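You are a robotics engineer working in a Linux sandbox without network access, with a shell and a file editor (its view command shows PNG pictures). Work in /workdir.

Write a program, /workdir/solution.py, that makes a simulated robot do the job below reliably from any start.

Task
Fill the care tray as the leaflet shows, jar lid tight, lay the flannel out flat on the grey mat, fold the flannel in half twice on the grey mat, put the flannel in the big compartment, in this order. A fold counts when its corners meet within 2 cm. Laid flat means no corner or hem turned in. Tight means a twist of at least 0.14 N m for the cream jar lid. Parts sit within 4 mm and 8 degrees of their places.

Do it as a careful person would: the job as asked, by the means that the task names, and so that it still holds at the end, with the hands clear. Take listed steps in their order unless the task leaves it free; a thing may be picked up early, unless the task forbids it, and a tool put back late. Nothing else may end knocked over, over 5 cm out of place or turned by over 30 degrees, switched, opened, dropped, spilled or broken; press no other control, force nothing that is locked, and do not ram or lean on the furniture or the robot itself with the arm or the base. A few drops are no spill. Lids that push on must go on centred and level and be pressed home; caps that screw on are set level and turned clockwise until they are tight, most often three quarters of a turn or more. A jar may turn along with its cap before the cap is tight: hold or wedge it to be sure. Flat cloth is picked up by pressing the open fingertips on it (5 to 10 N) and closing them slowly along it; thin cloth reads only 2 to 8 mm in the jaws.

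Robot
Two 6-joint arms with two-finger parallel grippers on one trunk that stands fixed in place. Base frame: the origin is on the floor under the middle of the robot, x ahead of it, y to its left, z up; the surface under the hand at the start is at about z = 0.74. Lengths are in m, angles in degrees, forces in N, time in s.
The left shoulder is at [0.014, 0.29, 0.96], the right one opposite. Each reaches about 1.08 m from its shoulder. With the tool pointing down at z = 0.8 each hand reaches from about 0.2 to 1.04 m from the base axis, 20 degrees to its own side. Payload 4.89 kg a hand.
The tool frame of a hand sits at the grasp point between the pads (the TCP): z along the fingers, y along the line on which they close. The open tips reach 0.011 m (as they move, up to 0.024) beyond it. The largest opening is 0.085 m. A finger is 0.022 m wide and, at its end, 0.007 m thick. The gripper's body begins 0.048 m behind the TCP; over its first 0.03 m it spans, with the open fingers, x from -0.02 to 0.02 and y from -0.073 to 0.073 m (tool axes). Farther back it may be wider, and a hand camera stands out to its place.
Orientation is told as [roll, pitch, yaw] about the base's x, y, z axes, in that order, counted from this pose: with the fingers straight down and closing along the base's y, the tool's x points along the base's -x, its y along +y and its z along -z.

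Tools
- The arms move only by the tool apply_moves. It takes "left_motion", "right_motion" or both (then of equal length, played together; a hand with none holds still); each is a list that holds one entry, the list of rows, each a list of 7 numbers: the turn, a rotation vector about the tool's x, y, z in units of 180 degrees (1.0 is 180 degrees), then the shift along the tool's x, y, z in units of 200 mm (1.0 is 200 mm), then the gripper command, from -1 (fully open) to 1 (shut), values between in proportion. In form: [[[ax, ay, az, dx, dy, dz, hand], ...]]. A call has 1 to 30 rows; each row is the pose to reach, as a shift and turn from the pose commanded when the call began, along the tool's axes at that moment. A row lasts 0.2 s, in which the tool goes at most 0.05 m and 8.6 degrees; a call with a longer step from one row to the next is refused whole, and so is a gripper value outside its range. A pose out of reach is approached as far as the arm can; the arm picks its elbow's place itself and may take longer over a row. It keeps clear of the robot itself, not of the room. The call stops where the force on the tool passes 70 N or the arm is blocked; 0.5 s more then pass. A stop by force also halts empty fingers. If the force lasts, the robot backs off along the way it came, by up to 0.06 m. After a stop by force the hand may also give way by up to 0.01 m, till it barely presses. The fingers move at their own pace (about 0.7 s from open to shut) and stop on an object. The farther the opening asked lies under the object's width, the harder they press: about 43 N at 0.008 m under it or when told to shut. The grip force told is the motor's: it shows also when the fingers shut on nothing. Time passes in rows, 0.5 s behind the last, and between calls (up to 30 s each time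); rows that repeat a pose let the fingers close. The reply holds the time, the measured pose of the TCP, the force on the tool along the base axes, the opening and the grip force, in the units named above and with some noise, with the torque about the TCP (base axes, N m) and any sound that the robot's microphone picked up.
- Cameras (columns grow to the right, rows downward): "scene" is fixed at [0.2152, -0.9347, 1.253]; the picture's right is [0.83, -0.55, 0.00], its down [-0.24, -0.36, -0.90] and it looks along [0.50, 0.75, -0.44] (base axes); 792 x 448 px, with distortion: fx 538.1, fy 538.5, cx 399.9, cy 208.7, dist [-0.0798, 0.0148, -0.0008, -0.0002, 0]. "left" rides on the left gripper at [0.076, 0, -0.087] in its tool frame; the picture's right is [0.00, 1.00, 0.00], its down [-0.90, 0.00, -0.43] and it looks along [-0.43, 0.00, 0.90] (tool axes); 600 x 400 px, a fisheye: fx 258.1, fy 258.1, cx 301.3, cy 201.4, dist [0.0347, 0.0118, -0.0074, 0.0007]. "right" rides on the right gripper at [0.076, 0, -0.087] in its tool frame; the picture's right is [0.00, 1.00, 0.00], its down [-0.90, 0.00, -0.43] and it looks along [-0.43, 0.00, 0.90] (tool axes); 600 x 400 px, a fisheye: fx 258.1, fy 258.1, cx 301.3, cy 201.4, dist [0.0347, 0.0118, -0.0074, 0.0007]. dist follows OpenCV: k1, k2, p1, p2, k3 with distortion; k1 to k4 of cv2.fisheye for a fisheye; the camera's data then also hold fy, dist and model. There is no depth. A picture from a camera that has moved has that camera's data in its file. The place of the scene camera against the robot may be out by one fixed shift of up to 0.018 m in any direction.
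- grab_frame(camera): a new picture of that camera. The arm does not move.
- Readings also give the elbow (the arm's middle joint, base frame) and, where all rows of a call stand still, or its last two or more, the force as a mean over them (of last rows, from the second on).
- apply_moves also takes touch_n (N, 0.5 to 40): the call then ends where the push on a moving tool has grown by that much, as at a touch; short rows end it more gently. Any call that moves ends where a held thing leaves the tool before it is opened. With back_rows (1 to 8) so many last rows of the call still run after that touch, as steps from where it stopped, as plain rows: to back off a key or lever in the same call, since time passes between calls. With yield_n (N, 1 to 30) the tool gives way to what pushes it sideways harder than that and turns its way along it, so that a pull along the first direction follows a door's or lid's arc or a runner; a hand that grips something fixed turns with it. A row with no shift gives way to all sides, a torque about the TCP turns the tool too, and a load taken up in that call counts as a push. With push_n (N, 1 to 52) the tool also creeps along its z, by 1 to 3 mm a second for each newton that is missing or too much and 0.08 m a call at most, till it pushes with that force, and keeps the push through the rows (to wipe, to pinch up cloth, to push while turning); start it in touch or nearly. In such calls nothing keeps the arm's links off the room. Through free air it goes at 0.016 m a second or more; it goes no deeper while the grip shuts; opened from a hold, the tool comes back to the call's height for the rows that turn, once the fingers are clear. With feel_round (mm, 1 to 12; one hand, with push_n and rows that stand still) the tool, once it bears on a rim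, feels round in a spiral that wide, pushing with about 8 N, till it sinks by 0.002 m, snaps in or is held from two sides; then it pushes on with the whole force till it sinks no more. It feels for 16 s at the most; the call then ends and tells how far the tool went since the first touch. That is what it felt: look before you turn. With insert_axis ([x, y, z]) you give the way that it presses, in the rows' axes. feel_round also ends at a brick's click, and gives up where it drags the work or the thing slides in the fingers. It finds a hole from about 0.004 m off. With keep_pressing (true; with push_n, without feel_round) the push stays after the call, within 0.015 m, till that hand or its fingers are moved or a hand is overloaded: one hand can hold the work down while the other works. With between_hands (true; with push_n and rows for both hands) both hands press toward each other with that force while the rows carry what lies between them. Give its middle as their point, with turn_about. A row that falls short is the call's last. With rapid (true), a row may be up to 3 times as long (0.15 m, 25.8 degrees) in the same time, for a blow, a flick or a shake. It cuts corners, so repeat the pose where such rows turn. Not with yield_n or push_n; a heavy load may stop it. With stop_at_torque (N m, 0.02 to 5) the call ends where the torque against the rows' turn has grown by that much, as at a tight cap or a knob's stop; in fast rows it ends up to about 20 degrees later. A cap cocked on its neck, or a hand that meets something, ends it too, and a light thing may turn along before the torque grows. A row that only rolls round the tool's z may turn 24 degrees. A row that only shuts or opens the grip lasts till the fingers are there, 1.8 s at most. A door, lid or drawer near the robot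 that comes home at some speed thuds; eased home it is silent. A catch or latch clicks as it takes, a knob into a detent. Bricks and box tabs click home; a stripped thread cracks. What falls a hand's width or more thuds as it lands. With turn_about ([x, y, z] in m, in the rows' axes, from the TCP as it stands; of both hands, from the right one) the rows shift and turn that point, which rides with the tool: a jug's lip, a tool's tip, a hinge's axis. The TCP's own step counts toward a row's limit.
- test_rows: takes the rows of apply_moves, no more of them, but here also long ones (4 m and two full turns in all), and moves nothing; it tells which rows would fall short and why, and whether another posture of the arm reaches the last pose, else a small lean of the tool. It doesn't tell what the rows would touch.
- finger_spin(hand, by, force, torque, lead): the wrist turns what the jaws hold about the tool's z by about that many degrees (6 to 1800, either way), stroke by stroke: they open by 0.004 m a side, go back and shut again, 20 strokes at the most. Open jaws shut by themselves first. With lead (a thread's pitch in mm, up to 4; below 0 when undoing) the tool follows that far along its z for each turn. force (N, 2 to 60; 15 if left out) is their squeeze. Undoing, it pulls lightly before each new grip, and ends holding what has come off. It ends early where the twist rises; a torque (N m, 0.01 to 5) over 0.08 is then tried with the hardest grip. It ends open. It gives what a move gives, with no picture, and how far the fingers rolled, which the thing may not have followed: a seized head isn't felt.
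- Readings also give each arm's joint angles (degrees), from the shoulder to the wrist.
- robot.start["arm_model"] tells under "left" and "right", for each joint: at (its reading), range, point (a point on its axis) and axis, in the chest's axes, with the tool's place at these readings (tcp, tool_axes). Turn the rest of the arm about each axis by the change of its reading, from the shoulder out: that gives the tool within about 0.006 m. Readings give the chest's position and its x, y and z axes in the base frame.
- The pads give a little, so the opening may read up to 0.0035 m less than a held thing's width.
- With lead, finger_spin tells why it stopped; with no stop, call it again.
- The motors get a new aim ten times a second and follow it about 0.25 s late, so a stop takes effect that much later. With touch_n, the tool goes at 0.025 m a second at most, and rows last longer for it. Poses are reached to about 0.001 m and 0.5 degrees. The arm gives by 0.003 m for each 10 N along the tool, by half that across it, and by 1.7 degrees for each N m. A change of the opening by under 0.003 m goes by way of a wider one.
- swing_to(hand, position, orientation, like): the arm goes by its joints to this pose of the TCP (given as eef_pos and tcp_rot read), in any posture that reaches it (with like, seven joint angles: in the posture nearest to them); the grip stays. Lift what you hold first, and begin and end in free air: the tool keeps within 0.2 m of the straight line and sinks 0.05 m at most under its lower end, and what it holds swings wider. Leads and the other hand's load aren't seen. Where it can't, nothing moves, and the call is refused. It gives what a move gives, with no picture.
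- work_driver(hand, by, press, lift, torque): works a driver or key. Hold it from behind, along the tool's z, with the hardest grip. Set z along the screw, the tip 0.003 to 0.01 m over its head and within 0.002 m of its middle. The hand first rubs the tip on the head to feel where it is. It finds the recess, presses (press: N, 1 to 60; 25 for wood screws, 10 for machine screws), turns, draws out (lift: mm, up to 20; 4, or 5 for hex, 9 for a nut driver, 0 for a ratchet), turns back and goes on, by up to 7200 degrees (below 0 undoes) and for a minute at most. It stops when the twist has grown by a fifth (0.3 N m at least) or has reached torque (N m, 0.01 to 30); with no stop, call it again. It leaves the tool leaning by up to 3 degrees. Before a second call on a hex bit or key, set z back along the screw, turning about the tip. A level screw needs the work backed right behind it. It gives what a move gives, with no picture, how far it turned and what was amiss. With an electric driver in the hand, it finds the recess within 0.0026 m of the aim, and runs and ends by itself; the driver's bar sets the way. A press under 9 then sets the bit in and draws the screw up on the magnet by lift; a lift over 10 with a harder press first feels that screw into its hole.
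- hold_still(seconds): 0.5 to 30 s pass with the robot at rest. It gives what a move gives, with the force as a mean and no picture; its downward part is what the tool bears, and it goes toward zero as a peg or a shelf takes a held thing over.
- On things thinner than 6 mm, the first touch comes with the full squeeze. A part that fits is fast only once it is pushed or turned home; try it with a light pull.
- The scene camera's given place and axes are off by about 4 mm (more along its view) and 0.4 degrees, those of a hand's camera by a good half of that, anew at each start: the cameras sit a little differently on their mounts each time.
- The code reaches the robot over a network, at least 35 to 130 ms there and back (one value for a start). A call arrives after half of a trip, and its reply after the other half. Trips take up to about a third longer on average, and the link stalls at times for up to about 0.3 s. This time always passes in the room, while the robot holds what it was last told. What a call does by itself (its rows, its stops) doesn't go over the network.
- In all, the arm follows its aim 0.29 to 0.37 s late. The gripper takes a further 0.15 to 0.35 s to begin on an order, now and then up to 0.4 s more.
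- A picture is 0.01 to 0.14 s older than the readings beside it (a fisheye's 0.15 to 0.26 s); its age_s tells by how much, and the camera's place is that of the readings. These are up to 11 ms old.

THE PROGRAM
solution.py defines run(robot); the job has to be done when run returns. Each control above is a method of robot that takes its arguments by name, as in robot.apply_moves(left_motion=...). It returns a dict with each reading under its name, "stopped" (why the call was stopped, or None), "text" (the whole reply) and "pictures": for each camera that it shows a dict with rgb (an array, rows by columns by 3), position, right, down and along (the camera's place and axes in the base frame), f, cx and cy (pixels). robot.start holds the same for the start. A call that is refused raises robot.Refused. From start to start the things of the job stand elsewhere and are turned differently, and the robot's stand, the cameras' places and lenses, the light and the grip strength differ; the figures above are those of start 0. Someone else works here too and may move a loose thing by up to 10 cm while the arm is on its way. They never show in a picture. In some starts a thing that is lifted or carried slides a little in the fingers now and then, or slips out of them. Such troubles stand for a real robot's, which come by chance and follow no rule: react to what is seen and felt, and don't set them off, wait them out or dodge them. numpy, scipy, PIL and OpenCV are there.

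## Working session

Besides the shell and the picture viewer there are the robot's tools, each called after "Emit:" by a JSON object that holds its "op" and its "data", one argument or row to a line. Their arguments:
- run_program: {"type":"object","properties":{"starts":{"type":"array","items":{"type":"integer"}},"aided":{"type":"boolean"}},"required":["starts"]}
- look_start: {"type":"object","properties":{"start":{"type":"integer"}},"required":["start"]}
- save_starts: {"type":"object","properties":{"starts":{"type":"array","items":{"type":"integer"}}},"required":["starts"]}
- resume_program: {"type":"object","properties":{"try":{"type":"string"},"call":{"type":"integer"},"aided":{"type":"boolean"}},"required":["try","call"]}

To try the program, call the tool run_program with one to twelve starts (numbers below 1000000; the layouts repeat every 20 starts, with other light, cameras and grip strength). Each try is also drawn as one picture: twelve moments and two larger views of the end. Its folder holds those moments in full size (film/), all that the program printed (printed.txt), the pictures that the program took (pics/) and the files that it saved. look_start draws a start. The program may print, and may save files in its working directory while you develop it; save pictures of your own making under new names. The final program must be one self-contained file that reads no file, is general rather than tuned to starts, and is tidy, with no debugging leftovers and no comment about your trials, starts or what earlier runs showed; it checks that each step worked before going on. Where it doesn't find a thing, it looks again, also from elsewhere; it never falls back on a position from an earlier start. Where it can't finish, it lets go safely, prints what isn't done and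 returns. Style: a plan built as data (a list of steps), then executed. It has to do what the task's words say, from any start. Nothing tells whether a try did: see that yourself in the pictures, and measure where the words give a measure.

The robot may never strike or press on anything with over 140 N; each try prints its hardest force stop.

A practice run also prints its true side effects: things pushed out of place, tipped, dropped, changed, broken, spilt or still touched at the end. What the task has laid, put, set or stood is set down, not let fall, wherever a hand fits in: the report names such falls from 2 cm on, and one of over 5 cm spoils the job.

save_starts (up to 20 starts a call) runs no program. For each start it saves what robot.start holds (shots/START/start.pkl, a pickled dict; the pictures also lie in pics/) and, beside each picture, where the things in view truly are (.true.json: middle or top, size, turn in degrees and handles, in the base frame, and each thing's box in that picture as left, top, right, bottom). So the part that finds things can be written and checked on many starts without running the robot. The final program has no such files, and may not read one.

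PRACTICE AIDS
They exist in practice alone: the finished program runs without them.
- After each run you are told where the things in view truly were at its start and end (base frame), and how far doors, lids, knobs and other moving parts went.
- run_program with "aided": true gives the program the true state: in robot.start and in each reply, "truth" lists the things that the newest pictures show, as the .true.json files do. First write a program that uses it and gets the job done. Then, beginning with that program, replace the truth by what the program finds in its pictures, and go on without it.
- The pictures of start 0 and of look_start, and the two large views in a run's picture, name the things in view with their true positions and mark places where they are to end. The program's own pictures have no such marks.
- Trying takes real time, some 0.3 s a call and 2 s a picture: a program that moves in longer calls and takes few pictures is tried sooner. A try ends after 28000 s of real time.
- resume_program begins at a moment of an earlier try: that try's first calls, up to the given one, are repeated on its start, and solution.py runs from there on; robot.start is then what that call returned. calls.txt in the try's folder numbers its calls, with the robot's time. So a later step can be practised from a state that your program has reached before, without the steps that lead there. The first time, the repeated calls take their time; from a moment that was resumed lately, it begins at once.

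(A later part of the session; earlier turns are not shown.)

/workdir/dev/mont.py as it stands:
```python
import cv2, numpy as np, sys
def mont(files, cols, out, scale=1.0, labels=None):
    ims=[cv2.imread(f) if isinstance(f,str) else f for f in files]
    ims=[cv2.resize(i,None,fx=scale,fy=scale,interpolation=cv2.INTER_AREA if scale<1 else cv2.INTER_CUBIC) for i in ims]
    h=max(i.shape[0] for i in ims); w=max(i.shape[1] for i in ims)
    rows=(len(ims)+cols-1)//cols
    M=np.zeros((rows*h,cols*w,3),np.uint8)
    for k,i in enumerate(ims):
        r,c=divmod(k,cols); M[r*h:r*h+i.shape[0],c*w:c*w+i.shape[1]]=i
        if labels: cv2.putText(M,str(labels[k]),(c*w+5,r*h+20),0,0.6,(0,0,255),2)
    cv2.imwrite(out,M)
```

```bash
cd /workdir && cat dev/devlib.py dev/mk dev/t6.py dev/t8.py dev/t10.py dev/exp.py dev/trace.py dev/corners.py dev/story.py dev/tagged.py dev/pick.py
```

```text
# ---- development only
import pickle, time, os, sys
class Spy:
    """Logs every call into log.txt and keeps the pictures."""
    def __init__(s, robot):
        s.r = robot; s.start = robot.start; s.Refused = robot.Refused; s.n = 0; s.read = {k: v for k, v in robot.start.items() if k != 'pictures'}; s.truth = {t['name']: t for t in robot.start.get('truth') or []}
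    def __getattr__(s, name):
        def f(**kw):
            t = time.time(); rep = getattr(s.r, name)(**kw)
            if name != 'test_rows': s.n += 1
            for th in rep.get('truth') or []: s.truth[th['name']] = th
            s.read.update({k: v for k, v in rep.items() if k != 'pictures'})
            if name == 'grab_frame':
                pickle.dump({'pic': dict(rep['pictures'][kw['camera']]), 'cam': kw['camera'], 'read': s.read}, open('p%03d.pkl' % s.n, 'wb'))
                log('#%d pic %s' % (s.n, kw['camera']), fltxt(rep))
            elif name == 'test_rows': log('   test', rep['text'][:150])
            else:
                hs = [h for h in HANDS if h + '_motion' in kw or kw.get('hand') == h]
                extra = [l for l in rep['text'].split('\n') if not l.startswith(('clock', 'left_', 'right_', 'chest', 'left joints', 'right joints'))]
                log('#%d %s t=%.0f' % (s.n, name[:5], rep['clock']), {k: v for k, v in kw.items() if 'motion' not in k} or '', *['%s %s %s F%s w%.4f' % (h[0], rep[h + '_eef_pos'], rep[h + '_tcp_rot'], rep[h + '_force'], rep[h + '_width']) for h in hs], *[e.replace('the force on the tool changed by as much as was asked; the commanded pose now lies on the row\'s line, as far along as the tool got', 'touch') for e in extra])
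            return rep
        return f
def fltxt(rep):
    for t in rep.get('truth') or []:
        if t['name'] == 'flannel': return 'FL %s open %s top %s' % (t['own_corners'], t['lies_open'], t['top_z'])
    return ''
def log(*a):
    with open('log.txt', 'a') as f: print(*[np.round(x, 4).tolist() if isinstance(x, (np.ndarray, float)) else x for x in a], file=f)
def variant():
    import fcntl
    with open('/workdir/dev/queue', 'r+') as f:
        fcntl.flock(f, fcntl.LOCK_EX); L = f.read().strip().split('\n'); f.seek(0); f.truncate(); f.write('\n'.join(L[1:]) + '\n')
    log('VARIANT', L[0]); return eval(L[0])
def load_view(f, mount=np.zeros(6)):
    d = pickle.load(open(f, 'rb')); r = d['read']; h = d['cam']
    tool = Pose(np.array(r[h + '_eef_pos']), Rotation.from_euler('xyz', r[h + '_tcp_rot'], degrees=True).as_matrix() @ DOWN)
    v = View(d['pic'], tool, r[h + '_width'], mount); v.truth = {t['name']: t for t in r.get('truth') or []}; v.hand = h; return v
def chart_image(ch): return np.ascontiguousarray(np.clip(ch.rgb * (0.35 + 0.65 * ch.seen[..., None]), 0, 255).astype(np.uint8)[::-1, ::-1, ::-1])
def chart_px(ch, p): return (int(round(ch.rgb.shape[1] - 1 - (p[1] - ch.low[1]) / ch.cell)), int(round(ch.rgb.shape[0] - 1 - (p[0] - ch.low[0]) / ch.cell)))
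SHOWN = [0]; STORY = []
def show(job, cloth, tag, pair=None):
    ch = cloth.chart; im = chart_image(ch); t = job.arms.robot.truth.get('flannel')
    for tip in cloth.tips:
        cv2.circle(im, chart_px(ch, tip.xy), 3, (255, 0, 0), -1); cv2.putText(im, '%d/%d' % (tip.angle, tip.rough), chart_px(ch, tip.xy), 0, 0.45, (255, 255, 255), 1)
    for k in range(0, len(pair or []), 2): cv2.line(im, chart_px(ch, pair[k].xy), chart_px(ch, pair[min(k + 1, len(pair) - 1)].xy), (255, 0, 255), 1 if len(pair) > 1 else 9)
    txt = '%s s%.2f' % (tag, cloth.share)
    if t:
        c = np.array(t['own_corners'])
        for q in c: cv2.circle(im, chart_px(ch, q), 2, (0, 0, 255), -1)
        txt += ' o%.2f' % t['lies_open']
        D = np.linalg.norm(c[:, None] - c[None], axis=-1); d = np.sort(D[np.triu_indices(4, 1)])
        if tag == 'fold1': txt += ' gap %d %d' % tuple(d[:2] * 1000)
        if tag in ('fold2', 'stowed'): txt += ' gap %d' % (d[-1] * 1000)
        if tag in ('fold1', 'fold2', 'stowed'):
            b = cloth.box(20 if tag != 'stowed' else wrap(job.tray.yaw, 90) + 90)[0]; loc = np.round(((c - c.mean(0)) @ b.R) * 1000).astype(int); log('LOC', tag, loc.tolist(), np.round(cloth.box(20)[1] * 1000)); STORY.append(str(loc.tolist()).replace(' ', ''))
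    x, y = chart_px(ch, cloth.middle); r = 200; im = cv2.copyMakeBorder(im, r, r, r, r, cv2.BORDER_CONSTANT)[y:y + 2 * r, x:x + 2 * r].copy()
    cv2.putText(im, txt, (5, 390), 0, 0.6, (0, 0, 0), 4); cv2.putText(im, txt, (5, 390), 0, 0.6, (255, 255, 255), 1)
    cv2.imwrite('c%02d.png' % SHOWN[0], im); SHOWN[0] += 1
    STORY.append(txt)
    log('SHOW', job.arms.robot.n, txt, fltxt({'truth': [t] if t else []}))
def start_number(): return int(os.getcwd().split('start')[-1])
def snap(job, cam, xy=None): pass
def peek(job, hand):
    if hand == "scene":
        rgb = job.arms.call("grab_frame", camera=hand)["pictures"][hand]["rgb"]; im = cv2.resize(np.ascontiguousarray(rgb[40:240, 260:460, ::-1]), (400, 400)); cv2.imwrite("c%02d.png" % SHOWN[0], im); SHOWN[0] += 1; return
    rgb = job.arms.call('grab_frame', camera=hand)['pictures'][hand]['rgb']; im = np.ascontiguousarray(rgb[:, 100:500, ::-1])
    cv2.putText(im, '%s w%.1f' % (hand, job.arms.width(hand) * 1e3), (5, 20), 0, 0.7, (255, 255, 255), 2)
    cv2.imwrite('c%02d.png' % SHOWN[0], im); SHOWN[0] += 1
def own_sheet(cols=6, scale=0.8):
    import glob; sys.path.insert(0, '/workdir/dev'); from mont import mont
    fs = sorted(glob.glob('c??.png'))
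    if fs: mont(fs, cols, '/workdir/view/e.png', scale)
def err(job, part, pose):
    t = job.arms.robot.truth.get(part.name)
    if not t: return ''
    e = (pose.carry((0, 0, part.height / 2)) - t['centre']) * 1e3
    return 'ERR %s yaw %.0f tilt %s' % (np.round(e @ yawed(job.arms.pose('right').yaw), 1).tolist(), wrap(pose.yaw - t['yaw'], part.symmetry) if part.symmetry else 0, t['tilt'])
#!/bin/sh
cd /workdir; cat src/*.py dev/devlib.py dev/$1.py > solution.py; python3 -c "import solution"
def run(robot):
    robot = Spy(robot); job = Job(Arms(robot)); n = start_number()
    try:
        find_mat(job); log('mat', job.mat.p, job.mat.yaw, job.mount_error['left'])
        find_tray(job); clear_mat(job); log('tray', job.tray.p, job.tray.yaw, job.mount_error['right'])
        P['until'] = 620
        for cycle in range(3):
            if job.arms.readings['clock'] > 480: break
            log('CYCLE')
            try:
                lay_flat(job); fold_once(job); fold_again(job); stow(job)
            except Trouble as e:
                log('TROUBLE', e); STORY.append('TROUBLE %s' % e); put_cloth_down(job)
    except Trouble as e: print('TROUBLE', e); log('TROUBLE', e)
def run(robot):
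    import glob, json, re
    robot = Spy(robot); job = Job(Arms(robot)); n = start_number()
    def logged(key):
        l = next(l for f in sorted(glob.glob('/workdir/runs/*_start%d/log.txt' % n))[::-1] for l in open(f) if l.startswith(key + ' '))
        v = [float(x) for x in re.findall(r'-?\d+\.?\d*(?:e-?\d+)?', l)]
        return Pose(np.array(v[:3]), yawed(v[3])), np.array(v[4:])
    job.mat, job.mount_error['left'] = logged('mat')
    job.tray, job.mount_error['right'] = logged('tray')
    try: exec(open("/workdir/dev/exp.py").read(), dict(globals(), job=job, robot=robot, arms=job.arms, N=n))
    except Trouble as e: print('TROUBLE', e); log('TROUBLE', e)
    finally: own_sheet(); print('\n'.join(STORY))
def run(robot):
    robot = Spy(robot); job = Job(Arms(robot)); n = start_number()
    try:
        find_mat(job); log('mat', job.mat.p, job.mat.yaw, job.mount_error['left'])
        find_tray(job); note_places(job)
        for part in PARTS[:5]: seat_part(job, part)
        screw_lid(job)
        clear_mat(job)
        job.look("right", job.tray.xy, 0.3); job.park("right")
        for part in PARTS: log('END', part.name, err(job, part, seat_of(job, part)))
    except Trouble as e: print('TROUBLE', e); log('FAILED', e)
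V = dict(outer=-0.006, inner=0.017, tilt=8, sweep=0.5, back=0.0)
def corners(tag, frame):
    c = np.array(robot.truth['flannel']['own_corners']); STORY.append('%s %s' % (tag, np.round((c - c.mean(0)) @ frame * 1000).astype(int).T.tolist()))
def stow2():
    cloth = job.cloth = see_cloth(job, job.mat.xy, 0.28); show(job, cloth, 'fold2')
    job.park("left")
    box, _ = cloth.box(SPINE)
    inward = box.R[:2, 0]; edge = cloth.edge_at(box.xy, inward)
    ok = pinch(job, {'right': Nip(edge + inward * (V['outer'] + V['inner']) / 2, inward, V['inner'] - V['outer'], V['sweep'], -V['tilt'] * inward, SPINE - 90)})
    peek(job, 'right'); corners('pinched', box.R)
    if not ok: raise Trouble('not caught')
    yaw = wrap(job.tray.yaw, 90)
    way, middle = heading(yaw - 90), job.tray.carry(COMPARTMENT)[:2]
    wall, rim = middle - way * TRAY_SIZE[0] / 2, job.tray.p[2] + RIM
    def past_wall(distance, height, lean=0):
        return fingertips_at(arms, "right", at(wall + distance * way, rim + height), leant(lean * way) @ yawed(yaw) @ DOWN)
    here = arms.pose("right")
    arms.go("right", upright(here.xy + 0.02 * inward, 0.84, here.yaw), upright(here.xy + 0.05 * inward, 0.92, here.yaw), past_wall(-0.05, 0.125), step=0.025)
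    peek(job, 'right'); corners('hanging', yawed(yaw + 90))
    arms.go("right", past_wall(-0.04, 0.095), past_wall(0.0, 0.095), past_wall(0.04, 0.08, 10), past_wall(0.075, 0.046, 20),
            past_wall(0.118, 0.01, 20), past_wall(0.152, COMPARTMENT_FLOOR - RIM + 0.011, 20), step=0.012)
    peek(job, 'right'); corners('laid', yawed(yaw + 90))
    let_go(job, ["right"])
    show(job, see_cloth(job, middle, 0.28), "stowed"); corners('stowed', yawed(yaw + 90))
stow2()
import sys; sys.path.insert(0, '/workdir/dev')
from corners import *
# usage: trace.py RUN ncols s:corner[:first] ...
run, N = sys.argv[1], int(sys.argv[2]); rows = []
data = {}
for s, n, tag, v, mat in shows(run, None):
    if any(a.startswith(s + ':') for a in sys.argv[3:]): data.setdefault(s, []).append((n, tag, v))
for a in sys.argv[3:]:
    s, k, *f = a.split(':'); f = int(f[0]) if f else 0; tiles = []
    for n, tag, v in data[s][f:f + N]:
        t = np.array(v.truth['flannel']['own_corners'])[int(k)]
        ch = Chart([v], t[:2] - 0.05, t[:2] + 0.05, t[2], 0.000625); im = chart_image(ch)[:160, :160].copy(); cv2.circle(im, chart_px(ch, t), 2, (0, 0, 255), -1)
        cv2.putText(im, '%s.%s %s z%d' % (s, k, tag[:4], (t[2] - 0.743) * 1e3), (2, 12), 0, 0.45, (255, 255, 255), 1); tiles.append(im)
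    rows.append(np.hstack(tiles + [tiles[0] * 0] * (N - len(tiles))))
if len(rows) % 2: rows.append(rows[0] * 0)
cv2.imwrite('/workdir/view/a.png', np.hstack([np.vstack(rows[:len(rows) // 2]), np.vstack(rows[len(rows) // 2:])]) if N <= 6 else np.vstack(rows))
import sys, glob, re; sys.path.insert(0, '/workdir'); sys.path.insert(0, '/workdir/dev')
from solution import *
def logged(d, key):
    l = next(l for l in open(d + '/log.txt') if l.startswith(key + ' '))
    v = [float(x) for x in re.findall(r'-?\d+\.?\d*(?:e-?\d+)?', l)]
    return Pose(np.array(v[:3]), yawed(v[3])), np.array(v[4:])
def shows(run, tag):
    for d in sorted(glob.glob(f'/workdir/runs/{run}_start*')):
        for l in open(d + '/log.txt'):
            w = l.split()
            if w and w[0] == 'SHOW' and (tag is None or w[2] in tag):
                mat, me = logged(d, 'mat'); v = load_view(d + '/p%03d.pkl' % int(w[1]), me)
                if v.hand == 'right': v = load_view(d + '/p%03d.pkl' % int(w[1]), logged(d, 'tray')[1])
                yield d.split('start')[-1], int(w[1]), w[2], v, mat
if __name__ == '__main__':
    tiles = []
    for s, n, tag, v, mat in shows(sys.argv[1], sys.argv[2].split(',')):
        cl = spot_cloth([v], mat.xy, 0.3); T = np.array(v.truth['flannel']['own_corners']); box, size = cl.box(0)
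        for c in cl.corners(box.yaw):
            t = T[np.linalg.norm(T[:, :2] - c, axis=1).argmin()]; m = c + 0.022 * unit(cl.middle - c)
            ch = Chart([v], m - 0.04, m + 0.04, MAT_TOP + 0.003, 0.0005); im = chart_image(ch)[:160, :160].copy(); cv2.circle(im, chart_px(ch, t), 2, (0, 0, 255), -1)
            cv2.putText(im, '%s:%d z%d' % (s, n, (t[2] - 0.743) * 1e3), (2, 12), 0, 0.45, (255, 255, 255), 1); tiles.append(im)
    while len(tiles) % 12: tiles.append(tiles[0] * 0)
    cv2.imwrite('/workdir/view/a.png', np.vstack([np.hstack(tiles[k:k + 12]) for k in range(0, len(tiles), 12)]))
import sys,re,glob
for d in sorted(glob.glob(f'/workdir/runs/{sys.argv[1]}_start*')):
    out=[]
    for l in open(d+'/log.txt'):
        w=l.split()
        if not w: continue
        if w[0]=='SHOW':
            if w[2] in('FLAT','fold1','fold2','stowed'): out.append('['+' '.join(w[2:w.index('FL')] if 'FL' in w else w[2:])+']')
            else: out.append(w[3][1:].lstrip('0')+'('+w[2]+')')
        elif w[0]=='SPREAD': out[-1]+=('N' if w[1]=='True' else 'R')+('+' if float(w[2])>0 else '-')+('T' if len(w)>4 and float(w[4]) else '')
        elif w[0]=='MISSED': out[-1]+='x'+('slip' if 'left the tool' in l or 'slipped' in l else 'short' if 'short' in l else '' if 'not caught' in l else l[7:30])
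        elif w[0]=='BLOCKED': out[-1]+='!slip' if 'left the tool' in l else '!force' if '70 N' in l else '!short' if 'fell short' in l else '!'+l[8:40]
        elif w[0] in('TROUBLE','CYCLE'): out.append('\n    '+l.strip()[:60])
        elif w[0]=='LOC': out.append(l[10:].strip().replace(' ',''))
    print(d[-2:],' '.join(out))
import sys, glob; sys.path.insert(0,'/workdir/dev')
from mont import *
# usage: tagged.py RUN cols scale crop tag1,tag2 [starts]
ims=[]; lab=[]; c=int(sys.argv[4])
for d in sorted(glob.glob(f'/workdir/runs/{sys.argv[1]}_start*')):
    s=d.split('start')[-1]
    if len(sys.argv)>6 and s not in sys.argv[6].split(','): continue
    for k,l in enumerate(l.split() for l in open(d+'/log.txt') if l.startswith('SHOW')):
        if any(l[2].startswith(t) for t in sys.argv[5].split(',')):
            im=cv2.imread(d+'/c%02d.png'%k); o=im[c:400-c,c:400-c].copy()
            if c: cv2.putText(o,' '.join(l[2:l.index('FL')] if 'FL' in l else l[2:]).replace(' s0',' ').replace(' o0',' '),(3,o.shape[0]-5),0,0.45,(255,255,255),1)
            ims.append(o); lab.append(f'{s}:{l[1]}')
mont(ims,int(sys.argv[2]),'/workdir/view/a.png',float(sys.argv[3]),lab)
import sys, glob; sys.path.insert(0,'/workdir/dev')
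from mont import *
# usage: pick.py RUN cols scale s:a-b s:c ...
run=sys.argv[1]; ims=[]; lab=[]
for it in sys.argv[4:]:
    s,r=it.split(':'); r=[int(x) for x in r.split('-')]
    for k in range(r[0],r[-1]+1):
        f=f'/workdir/runs/{run}_start{s}/c{k:02d}.png'
        if glob.glob(f): ims.append(f); lab.append(f'{s}:{k}')
mont(ims,int(sys.argv[2]),'/workdir/view/a.png',float(sys.argv[3]),lab)
```

```bash
cd /workdir && python3 dev/story.py 032 && python3 dev/trace.py 032 6 87:1 87:2 94:2 83:1 83:2 99:0 93:1 93:2 84:0 81:0 82:2 86:0 && grep -n "70 N\|force" runs/032_start99/log.txt | head
```

```text
80 
    CYCLE .25(inf) .42(5.7)x .42(10.1) .30(4.3)R+ .33(8.5)R+ .36(8.4)R+ .36(9.4) .34(3.4)R+ .80(3.7)N- .92(2.0)N+ .95(3.6)N-T .96(1.2)N- [FLAT s1.03 o0.97] [[134,2,3],[128,-2,-5],[-133,-2,2],[-129,2,0]][268.0,133.0] [fold1 s0.53 o0.50 gap 5 10] [[7,-4,8],[1,-2,0],[-2,4,-9],[-6,1,0]][137.0,136.0] [fold2 s0.27 o0.25 gap 20] [[-13,2,11],[3,-7,1],[-1,9,-8],[10,-4,-5]][148.0,142.0] [stowed s0.31 o0.26 gap 28]
81 
    CYCLE .26(inf) .46(6.0)R+ .63(1.3)N- 1.00(iron6,11,4,5) 1.00(iron5,11,1,5) 1.00(2.2)N+ 1.03(iron4,9,3,5)xslip [FLAT s1.04 o1.00] [[132,-1,0],[-134,1,-2],[-131,2,1],[133,-1,2]][270.0,133.0] [fold1 s0.54 o0.51 gap 2 4] [[3,3,0],[4,-4,-1],[-6,1,-1],[-1,-1,4]][135.0,134.0] [fold2 s0.27 o0.26 gap 11] [[4,-2,2],[3,1,-2],[3,2,-4],[-10,-1,4]][137.0,136.0] [stowed s0.28 o0.25 gap 16] 
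    CYCLE .27(inf) .20(8.8) .48(6.1)R+ .61(5.8)R+ .88(3.9)N- .95(3.6)N+ .99(iron8,9,3,13) 1.00(iron4,2,1,12) .99(1.4)N-T 
    TROUBLE the flannel does not lie flat
82 
    CYCLE .23(inf) .40(6.1)R+ .66(1.0)N- [FLAT s1.01 o0.97] [[-135,2,-1],[-128,-1,-2],[136,-3,1],[127,1,2]][266.0,131.0] [fold1 s0.53 o0.50 gap 8 9] [[-4,3,-5],[0,0,0],[6,1,2],[-1,-3,2]][137.0,134.0] [fold2 s0.28 o0.26 gap 12] [[10,1,-6],[7,-2,2],[-4,4,2],[-14,-3,0]][136.0,136.0] [stowed s0.27 o0.25 gap 26] 
    CYCLE .27(inf) .24(5.9) .49(5.4)R+ .74(2.2)N- 1.01(iron6,4,1,7) [FLAT s1.02 o0.96] [[137,-1,-5],[-128,0,-1],[-135,2,-1],[127,-1,6]][268.0,130.0] [fold1 s0.52 o0.50 gap 7 15] [[10,11,-4],[5,-2,-5],[-19,-6,-2],[4,-3,9]][136.0,139.0] [fold2 s0.28 o0.26 gap 34] [[5,8,0],[5,4,-5],[2,-6,-5],[-11,-6,11]][137.0,141.0] [stowed s0.28 o0.25 gap 24]
83 
    CYCLE .26(inf) .38(7.5)R+ .56(4.5)R+ .90(1.6)N- .96(3.2)N+ .94(1.1)N-T 1.01(1.6)N+ 1.01(iron9,5,8,6) [FLAT s1.01 o0.96] [[138,2,2],[-123,1,6],[-133,5,-8],[119,-8,-1]][269.0,131.0] [fold1 s0.53 o0.50 gap 17 21] [[4,-1,8],[-5,6,-7],[2,5,-7],[-1,-10,7]][134.0,134.0] [fold2 s0.27 o0.25 gap 21] 
    TROUBLE stopped in row 1 (right hand): the held thing left t 
    CYCLE .26(inf) .37(2.6)R+ .47(5.3)R+ .52(4.2)R+ .53(4.3)R+ .48(4.0)R+ 
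    TROUBLE the flannel does not lie flat
84 
    CYCLE .32(5.3)R+ .99(0.7)N- 1.04(iron4,1,12,5) [FLAT s1.04 o0.99] [[-135,-1,-2],[-131,-1,0],[134,2,5],[132,0,-2]][270.0,133.0] [fold1 s0.54 o0.51 gap 4 7] 
    TROUBLE stopped in row 4 (right hand): the held thing left t 
    CYCLE .49(13.3) .42(4.7)R+ .53(1.2)R+ .97(3.2)N- 1.01(iron5,16,3,12) .94(iron0,22,4,2) .95(2.4)N+ .99(iron7,19,11,5) 1.00(iron1,14,10,6) .96(iron0,9,8,10) .97(iron0,6,5,5) .91(2.0)N+T .97(0.9)N- 1.00(iron8,2,14,16)xslip 1.01(iron7,3,17,6)xslip 
    TROUBLE the flannel does not lie flat
86 
    CYCLE .34(15.5) .43(4.8)R+ .48(2.7)R+ .98(0.5)N- 1.02(iron0,1,3,7) [FLAT s1.03 o0.97] [[134,0,-1],[-133,2,-4],[-132,0,4],[131,-2,1]][267.0,131.0] [fold1 s0.53 o0.51 gap 4 8] [[7,4,3],[-7,5,0],[-4,-5,-8],[3,-4,7]][140.0,132.0] [fold2 s0.28 o0.26 gap 17] [[5,-2,4],[1,3,-1],[1,3,-8],[-8,-4,6]][138.0,137.0] [stowed s0.28 o0.26 gap 18] 
    CYCLE .28(inf) .40(7.4)R+ .47(5.6)R+ .97(0.7)N- 1.01(iron2,5,6,7) .96(0.7)N- [FLAT s1.01 o0.96] [[-135,1,-3],[131,-3,-2],[135,2,1],[-130,1,3]][267.0,130.0] [fold1 s0.52 o0.48 gap 7 8] [[15,-10,-6],[-5,3,6],[-3,3,8],[-7,5,-6]][141.0,136.0] [fold2 s0.28 o0.27 gap 27] [[16,-5,-9],[-10,2,6],[-12,5,9],[6,-2,-7]][143.0,147.0] [stowed s0.31 o0.28 gap 34]
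87 
    CYCLE .25(inf) .40(4.5)R+ .67(0.4)N- 1.03(iron3,1,17,3) 1.04(iron3,0,14,0) 1.04(1.5)N+ 1.00(iron6,4,21,2) 1.00(iron1,6,18,2) 1.00(0.5)N- 1.03(iron1,1,18,1) 1.03(2.3)N+ 1.00(iron7,6,15,6) .99(iron4,6,13,2) .98(0.4)N- 1.04(iron3,1,13,3) 1.04(iron2,0,11,4) 1.03(1.7)N+ 1.00(iron5,6,16,7) 1.00(iron4,5,19,4) 1.00(0.7)N- 1.04(iron2,1,18,2) 1.04(2.1)N+ 1.00(iron5,7,15,5) .99(iron1,7,16,3) .99(0.6)N- 
    TROUBLE the flannel does not lie flat
88 
    CYCLE .27(inf) .41(7.1)R+ .83(4.1)N- .83(4.3)N+ .88(3.7)xshort .81(1.9)N- .98(3.5)N+ [FLAT s1.01 o0.97] [[133,2,2],[-131,-1,4],[-134,-2,-2],[132,1,-2]][268.0,133.0] [fold1 s0.53 o0.51 gap 4 6] [[-4,-1,7],[-5,5,-2],[3,-3,-1],[6,-1,-2]][139.0,134.0] [fold2 s0.27 o0.26 gap 12] [[-11,3,4],[5,0,-3],[-1,3,0],[6,-6,-2]][139.0,137.0] [stowed s0.28 o0.25 gap 20] 
    CYCLE .28(inf) .30(5.0) .45(6.9)R+ .82(2.2)N- 1.01(iron1,4,3,10) [FLAT s1.02 o0.96] [[135,0,-4],[128,2,6],[-133,3,3],[-130,-5,-4]][266.0,132.0] [fold1 s0.53 o0.49 gap 11 12] [[6,2,-3],[3,-2,11],[-3,5,-10],[-6,-5,1]][136.0,135.0] [fold2 s0.27 o0.26 gap 23] [[3,2,2],[-10,0,10],[7,3,-11],[-1,-5,0]][138.0,135.0] [stowed s0.28 o0.25 gap 27]
90 
    CYCLE .28(inf) .27(6.6) .32(6.9)R+ .44(8.1)R+ .48(4.6)R+ .50(5.4)R+ .47(3.6)R+ .48(6.2)R+ .50(5.6)R+ .50(5.5)R+ .49(5.7)R+ .49(5.5)R+ .45(4.3)R+ .47(8.0)R+ .49(7.7)R+ 
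    TROUBLE the flannel does not lie flat
93 
    CYCLE .25(inf) .34(2.9)R+ .59(2.7)R+ 1.02(1.9)x .97(4.8)N- .98(2.2)N+ .99(iron5,6,10,9) [FLAT s1.03 o0.97] [[132,0,0],[129,2,-1],[-136,-1,-1],[-125,-1,1]][269.0,132.0] [fold1 s0.53 o0.50 gap 4 10] [[2,-5,2],[7,2,2],[2,1,-2],[-11,2,-3]][136.0,133.0] [fold2 s0.27 o0.26 gap 19] [[-7,-2,-1],[6,-4,3],[2,4,4],[0,2,-5]][146.0,138.0] [stowed s0.30 o0.25 gap 13] 
    CYCLE .29(inf) .33(5.5)R+ .66(5.4)R+ .95(3.1)N- 1.00(iron5,5,3,14)xslip 1.03(iron10,4,2,11) 1.02(iron6,2,0,11) 1.02(2.7)N+ 
    TROUBLE the flannel does not lie flat
94 
    CYCLE .25(inf) .39(6.4)R+ .50(1.7)R+ 1.01(1.8)N- .98(2.4)N+ .98(1.8)N- 1.03(iron2,11,14,3) .98(iron2,8,13,3) .97(3.0)xshort .42(5.9)R+ .60(3.0)R+ .96(4.4)N- .92(1.6)N+ [FLAT s1.02 o0.97] [[-134,4,-5],[130,3,-6],[129,-10,7],[-125,3,2]][267.0,132.0] [fold1 s0.52 o0.50 gap 10 18] [[11,6,-4],[9,6,-2],[2,-9,13],[-22,-3,-5]][135.0,132.0] [fold2 s0.27 o0.25 gap 33] [[9,4,-5],[2,3,-1],[-22,-1,12],[11,-6,-7]][139.0,137.0] [stowed s0.28 o0.25 gap 37]
99 
    CYCLE .25(inf) .27(4.6) .43(3.6)R+ .60(2.3)R+ 1.01(3.7)N- 1.02(iron7,2,11,13) [FLAT s1.02 o0.97] [[133,4,6],[128,-8,4],[-136,4,-6],[-125,1,-3]][267.0,132.0] [fold1 s0.53 o0.50 gap 11 13] [[2,5,3],[1,-11,0],[8,2,0],[-11,4,-4]][136.0,132.0] [fold2 s0.27 o0.25 gap 19] [[-18,12,-2],[9,-23,4],[13,4,2],[-4,7,-4]][141.0,142.0] [stowed s0.30 o0.26 gap 44] 
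    CYCLE .29(inf) .32(6.0)xslip!short!slip .29(7.1)xslip .29(7.3) .30(6.8)xslip .31(5.8)xslip .24(7.6)xslip .24(15.0)xstopped in row 4 (left !AGAIN stopped in row 3 (left han 
    TROUBLE the flannel does not lie flat
286:#244 apply t=612  l [0.5768, -0.0113, 0.7921] [-0.9, 0.8, 48.2] F[6.5, -3.2, -9.2] w0.0023 stops so far: 1, the hardest at 97 N stopped in row 4 (left hand): the force on the tool passed its limit at 97 N (the readings are from after the stop); the commanded pose is now the measured one
287:MISSED stopped in row 4 (left hand): the force on the tool passed its limit at 97 N (the readings are from after the stop); the commanded pose is now the measured one
289:#246 apply t=617  l [0.5752, -0.009, 0.795] [2.3, 1.8, 48.9] F[0.9, -0.3, -4.6] w0.0301 r [0.48, -0.3845, 1.0202] [-0.1, 0.1, -0.1] F[-0.4, -0.7, -0.1] w0.0297 stops so far: 2, the hardest at 97 N stopped in row 3 (left hand): the force on the tool passed its limit at 81 N (the readings are from after the stop); the commanded pose is now the measured one
290:BLOCKED AGAIN stopped in row 3 (left hand): the force on the tool passed its limit at 81 N (the readings are from after the stop); the commanded pose is now the measured one
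```

View /workdir/view/a.png

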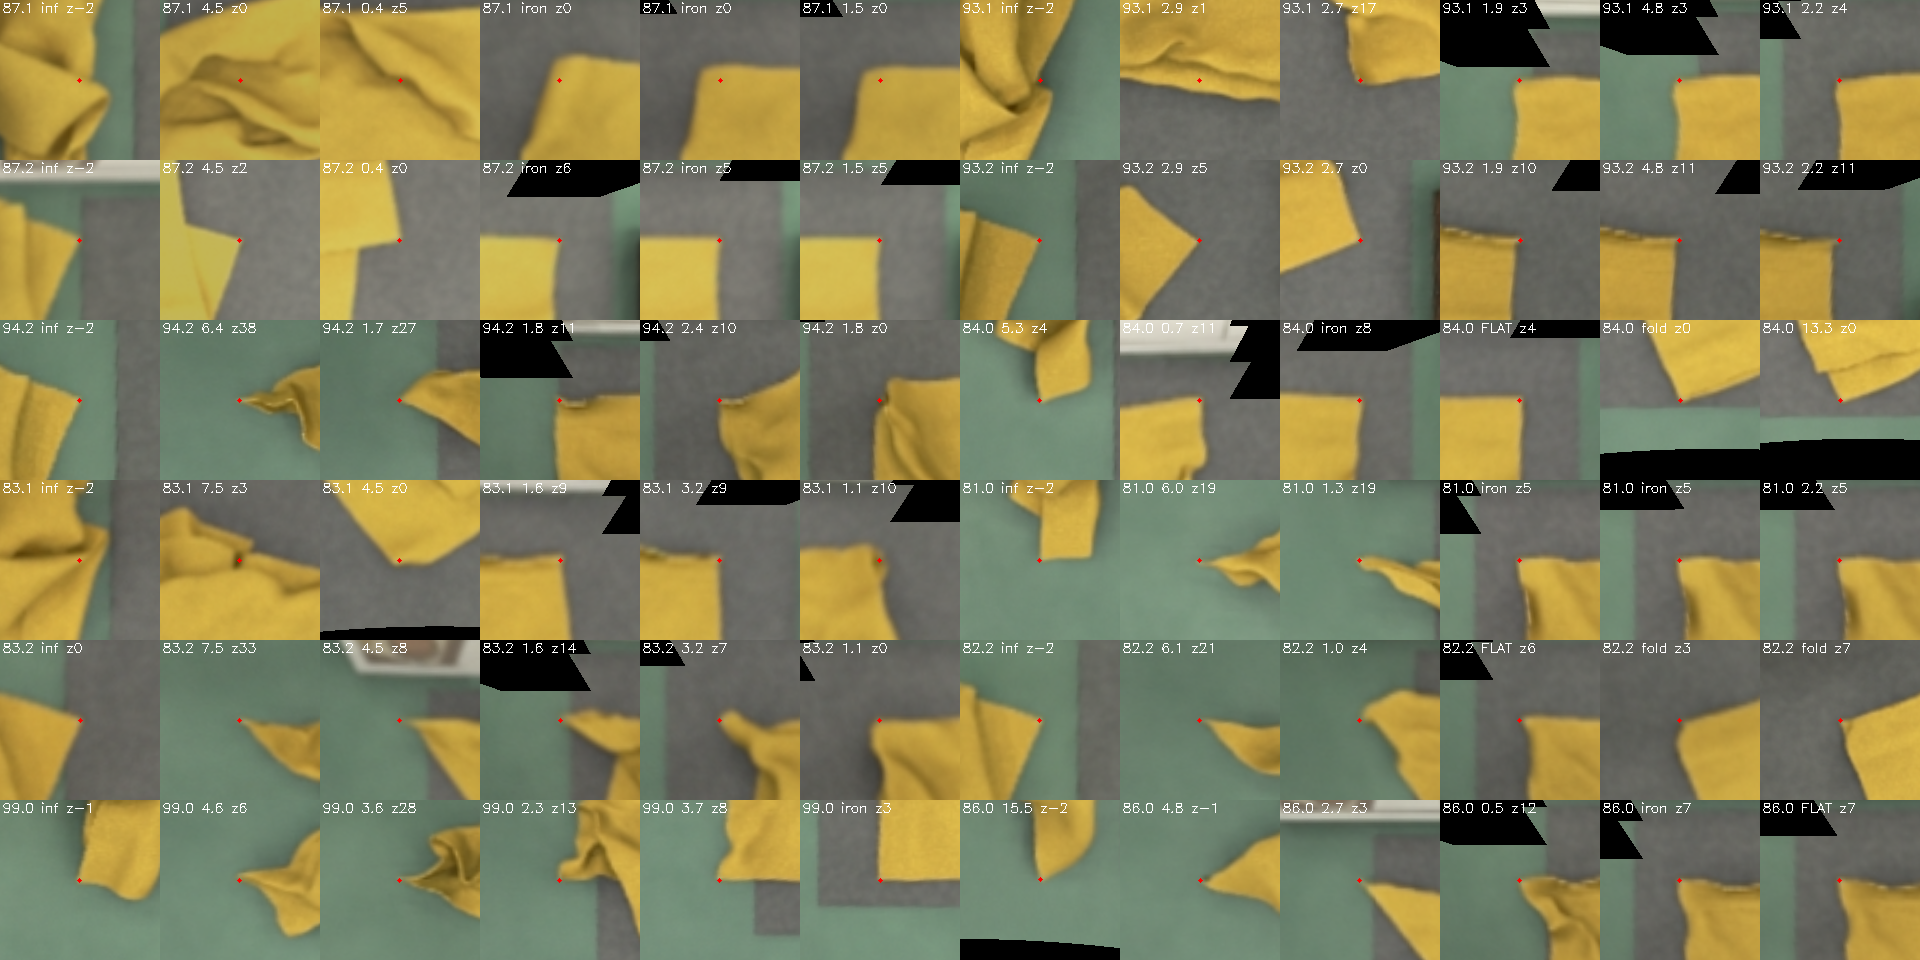

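```bash
cd /workdir && grep -B7 -A1 "^MISSED" runs/032_start81/log.txt | cut -c1-260 | head -12; echo; grep -B6 "^MISSED" runs/032_start93/log.txt | cut -c1-260 | tail -7; echo; sed -n 278,287p runs/032_start99/log.txt | cut -c1-230; grep "^mat\|^tray" runs/032_start99/log.txt; echo; grep -B4 "^MISSED" runs/032_start88/log.txt | cut -c1-260;  grep -B3 "^MISSED" runs/032_start94/log.txt | cut -c1-260; grep "^mat\|^tray" runs/032_start88/log.txt runs/032_start94/log.txt
```

```text
flat? 1.0337 [0.265, 0.262] [0.004, 0.0096, 0.0032, 0.0055]
SHOW 92 iron4,9,3,5 s1.03 o0.99 FL [[0.787, 0.234, 0.743], [0.78, -0.031, 0.744], [0.516, -0.027, 0.743], [0.529, 0.233, 0.743]] open 0.99 top 0.752
#93 apply t=234  l [0.5818, 0.2023, 0.866] [0.1, -0.1, -116.4] F[0.9, -0.1, 0.6] w0.0067 r [0.7213, -0.0189, 0.8667] [-0.1, 0.1, 83.7] F[0.1, 0.3, -0.3] w0.0070
#94 apply t=237  l [0.5831, 0.2046, 0.7825] [0.1, -0.1, -116.4] F[-0.2, -0.2, -0.3] w0.0067 r [0.7183, -0.0206, 0.7816] [-0.1, 0.1, 84.2] F[0.4, -0.6, 0.3] w0.0070
#95 apply t=238  l [0.5832, 0.2027, 0.7677] [0.1, -0.1, -116.4] F[-0.6, -1.4, 0.5] w0.0067 r [0.719, -0.0175, 0.768] [-0.1, 0.1, 84.2] F[-2.3, -1.2, 2.7] w0.0070
#96 apply t=244 {'push_n': 6} l [0.5539, 0.2171, 0.7611] [0.0, 0.3, -116.3] F[0.4, -1.5, 7.4] w0.0649 r [0.75, -0.0202, 0.7581] [0.5, -0.1, 84.4] F[-2.4, 0.2, 6.4] w0.0726
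#97 apply t=245  l [0.5542, 0.2162, 0.7769] [-0.2, 0.2, -116.3] F[0.9, -0.7, -0.6] w0.0708 r [0.7499, -0.0212, 0.7765] [0.2, 0.0, 84.4] F[0.4, -0.1, -0.4] w0.0721 stopped in row 3 (left hand): the held thing left the tool; the commanded pose is now the measure
MISSED stopped in row 3 (left hand): the held thing left the tool; the commanded pose is now the measured one
#98 apply t=247  l [0.554, 0.2158, 0.7767] [-0.1, 0.2, -116.4] F[-0.3, 0.4, -0.1] w0.0721 r [0.75, -0.021, 0.7768] [0.1, -0.1, 84.4] F[-0.2, -0.2, -0.5] w0.0721

SHOW 207 iron5,5,3,14 s1.00 o0.94 FL [[0.488, -0.129, 0.743], [0.482, 0.106, 0.751], [0.743, 0.11, 0.745], [0.728, -0.143, 0.743]] open 0.94 top 0.761
#208 apply t=557  l [0.5161, 0.0578, 0.8654] [-0.2, 0.1, 31.8] F[-0.1, 0.4, 0.9] w0.0090 r [0.6702, -0.1324, 0.8662] [0.3, 0.3, 74.6] F[0.8, 0.3, 0.0] w0.0077
#209 apply t=558  l [0.5169, 0.0585, 0.781] [0.2, -0.2, 31.8] F[-0.2, 0.9, 0.4] w0.0090 r [0.672, -0.1316, 0.7821] [-0.4, -0.2, 74.6] F[0.1, 1.4, -0.9] w0.0077
#210 apply t=560  l [0.5172, 0.0572, 0.7691] [-0.1, 0.3, 31.9] F[0.5, -0.4, -0.6] w0.0090 r [0.6715, -0.1311, 0.7678] [0.0, 0.0, 74.6] F[0.2, -0.4, 2.0] w0.0077
#211 apply t=566 {'push_n': 6} l [0.5001, 0.0846, 0.7588] [0.0, 0.4, 31.7] F[0.9, 0.0, 3.9] w0.0726 r [0.7009, -0.139, 0.7585] [0.4, -0.1, 74.7] F[-3.8, 0.4, 7.0] w0.0731
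#212 apply t=567  l [0.5016, 0.0853, 0.7824] [0.1, 0.4, 31.7] F[1.2, 0.0, -1.4] w0.0723 r [0.7029, -0.1408, 0.7823] [0.3, -0.1, 74.7] F[0.6, -0.5, -1.8] w0.0726 stopped in row 3 (right hand): the held thing left the tool; the commanded pose is now the measured
MISSED stopped in row 3 (right hand): the held thing left the tool; the commanded pose is now the measured one

#237 apply t=596  l [0.4776, 0.5744, 1.0219] [0.0, 0.2, -0.1] F[0.4, 1.5, 1.0] w0.0298 r [0.48, -0.3846, 1.0201] [-0.1, 0.1, -0.1] F[0.5, 0.4, -0.1] w0.0297
#238 apply t=600  l [0.6805, 0.1259, 1.0118] [0.2, 0.0, 0.0] F[0.0, 0.3, 0.1] w0.0848
#239 pic left FL [[0.552, -0.023, 0.75], [0.643, 0.161, 0.745], [0.609, 0.296, 0.761], [0.651, 0.143, 0.743]] open 0.25 top 0.779
SHOW 239 15.0 s0.24 o0.25 FL [[0.552, -0.023, 0.75], [0.643, 0.161, 0.745], [0.609, 0.296, 0.761], [0.651, 0.143, 0.743]] open 0.25 top 0.779
#240 apply t=603  l [0.5672, -0.0129, 0.8651] [0.0, 0.1, 49.3] F[0.0, -0.2, 0.0] w0.0339
#241 apply t=605  l [0.5715, -0.0163, 0.7827] [0.0, 0.2, 49.2] F[0.5, -0.8, -0.8] w0.0339
#242 apply t=606  l [0.5678, -0.0118, 0.7673] [0.0, -0.3, 49.3] F[-0.1, -0.1, 0.0] w0.0339
#243 apply t=611 {'push_n': 8} l [0.5708, -0.0143, 0.7661] [-0.4, -0.3, 49.1] F[3.8, -1.0, 8.1] w0.0023
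#244 apply t=612  l [0.5768, -0.0113, 0.7921] [-0.9, 0.8, 48.2] F[6.5, -3.2, -9.2] w0.0023 stops so far: 1, the hardest at 97 N stopped in row 4 (left hand): the force on the tool passed its limit at 97 N (the readings are from af
MISSED stopped in row 4 (left hand): the force on the tool passed its limit at 97 N (the readings are from after the stop); the commanded pose is now the measured one
mat [0.678, 0.0954, 0.742] -0.1787 [0.0, -0.0003, -0.0007, 0.0012, 0.0011, 0.0033]
tray [0.6483, -0.2201, 0.74] -84.0326 [0.0007, 0.0008, 0.0001, -0.0044, 0.0052, -0.0052]

#82 apply t=198 {'push_n': 8} l [0.5, 0.2331, 0.768] [0.0, -0.1, -2.9] F[-1.1, 5.2, 7.1] w0.0024 r [0.4894, 0.0883, 0.7677] [-0.4, 0.0, -2.9] F[-2.4, -5.8, 11.0] w0.0027
#83 apply t=202  l [0.7266, 0.0794, 1.05] [-0.5, 0.0, -59.5] F[0.2, -1.1, 0.4] w0.0024 r [0.6091, 0.0125, 1.0508] [0.1, 0.0, -59.5] F[-0.2, -0.6, 0.5] w0.0025
#84 apply t=204 {'touch_n': 2.5} l [0.7387, 0.0863, 1.0502] [-0.6, 0.0, -59.5] F[-1.8, -1.3, -0.7] w0.0024 r [0.598, 0.0061, 1.0508] [0.3, 0.0, -59.4] F[1.9, 1.0, 0.1] w0.0027 stopped in row 10 (left hand): touch
#85 apply t=207  l [0.6158, 0.2962, 0.7959] [0.3, 0.0, -59.0] F[-0.8, -0.7, 0.5] w0.0024 r [0.48, 0.2102, 0.8054] [-0.2, -0.1, -58.9] F[2.0, 1.2, -0.6] w0.0027 right hand out of reach, approached as far as the arm can: row 12 (row 12: the arm would meet the ot
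MISSED the left hand fell short
#119 apply t=295  l [0.6421, 0.4238, 1.0464] [-0.4, -0.2, -60.4] F[0.2, 0.1, 0.3] w0.0032 r [0.5004, 0.3396, 1.0487] [6.8, 4.1, -59.8] F[0.4, -0.1, 0.2] w0.0023
#120 apply t=297 {'touch_n': 2.5} l [0.6515, 0.4295, 1.0478] [-0.4, -0.2, -60.3] F[-1.4, -0.7, -0.9] w0.0032 r [0.491, 0.3356, 1.0508] [5.0, 3.3, -60.2] F[2.0, 0.4, 0.5] w0.0023 stopped in row 9 (left hand): touch
#121 apply t=298  l [0.6556, 0.4213, 1.0268] [0.1, -0.1, -60.7] F[0.0, 0.5, -0.1] w0.0032 r [0.5, 0.3299, 1.0231] [2.5, 1.3, -60.2] F[0.4, 0.0, 0.0] w0.0023 left hand out of reach, approached as far as the arm can: row 1 (row 1: the arm would meet the other ar
MISSED the left hand fell short
runs/032_start88/log.txt:mat [0.6281, 0.1452, 0.742] -0.2298 [0.0023, 0.003, 0.0013, -0.0019, -0.0046, 0.0041]
runs/032_start88/log.txt:tray [0.6478, -0.1549, 0.74] -90.0086 [0.001, -0.0033, -0.0015, 0.0017, 0.0004, -0.0044]
runs/032_start94/log.txt:mat [0.7281, 0.1454, 0.742] 0.0461 [0.0005, -0.0021, -0.0046, -0.0048, 0.0027, -0.0034]
runs/032_start94/log.txt:tray [0.7304, -0.1625, 0.74] -89.8032 [-0.0005, -0.0004, -0.0027, -0.0058, 0.0005, 0.0002]
```

```bash
cd /workdir && awk '/CYCLE/{c++} c==2' runs/032_start99/log.txt | grep -v "pic\|SHOW" | cut -c1-200 | grep -B1 "MISSED\|BLOCKED" | grep "^#" | head -12; python3 dev/pick.py 032 5 0.8 99:8-17
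```

```text
#172 apply t=428  l [0.5904, 0.1614, 0.8234] [-0.8, 0.4, -92.9] F[3.1, 0.5, -3.9] w0.0025 r [0.5787, -0.0239, 0.8231] [0.6, 0.4, 87.3] F[3.1, -0.2, -4.5] w0.0011 stopped in row 4 (right hand): the hel
#175 apply t=436  l [0.6177, -0.0142, 1.1332] [-1.4, -0.4, -90.0] F[-0.9, -3.3, -54.6] w0.0019
#177 apply t=439  l [0.6196, -0.0059, 1.1766] [0.7, -0.5, -90.0] F[-0.3, -0.7, -0.3] w0.0000 r [0.4743, -0.3922, 1.0309] [0.1, 0.2, -0.1] F[-0.3, -0.6, -0.8] w0.0294 stopped in row 3 (left hand): the 
#189 apply t=470  l [0.5858, -0.0411, 0.8456] [0.0, 0.1, 56.2] F[1.0, -0.3, -1.1] w0.0000 stopped in row 4 (left hand): the held thing left the tool; the commanded pose is now the measured one
#211 apply t=532  r [0.5855, -0.0459, 0.8435] [-0.2, -0.1, 72.9] F[-0.5, -0.4, 0.2] w0.0000 stopped in row 4 (right hand): the held thing left the tool; the commanded pose is now the measured one
#222 apply t=557  l [0.5794, 0.2796, 0.9357] [0.5, -0.3, -107.1] F[0.0, -2.5, -1.2] w0.0026 r [0.5196, 0.0398, 0.9348] [-0.6, 0.3, 73.3] F[-0.5, 0.6, 0.6] w0.0001 stopped in row 8 (right hand): the he
#235 apply t=590  l [0.569, 0.0041, 0.8857] [-0.1, -0.4, 9.1] F[-0.1, 0.1, -0.3] w0.0000 stopped in row 5 (left hand): the held thing left the tool; the commanded pose is now the measured one
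#244 apply t=612  l [0.5768, -0.0113, 0.7921] [-0.9, 0.8, 48.2] F[6.5, -3.2, -9.2] w0.0023 stops so far: 1, the hardest at 97 N stopped in row 4 (left hand): the force on the tool passed its limit at 
#246 apply t=617  l [0.5752, -0.009, 0.795] [2.3, 1.8, 48.9] F[0.9, -0.3, -4.6] w0.0301 r [0.48, -0.3845, 1.0202] [-0.1, 0.1, -0.1] F[-0.4, -0.7, -0.1] w0.0297 stops so far: 2, the hardest at 97 N sto
```

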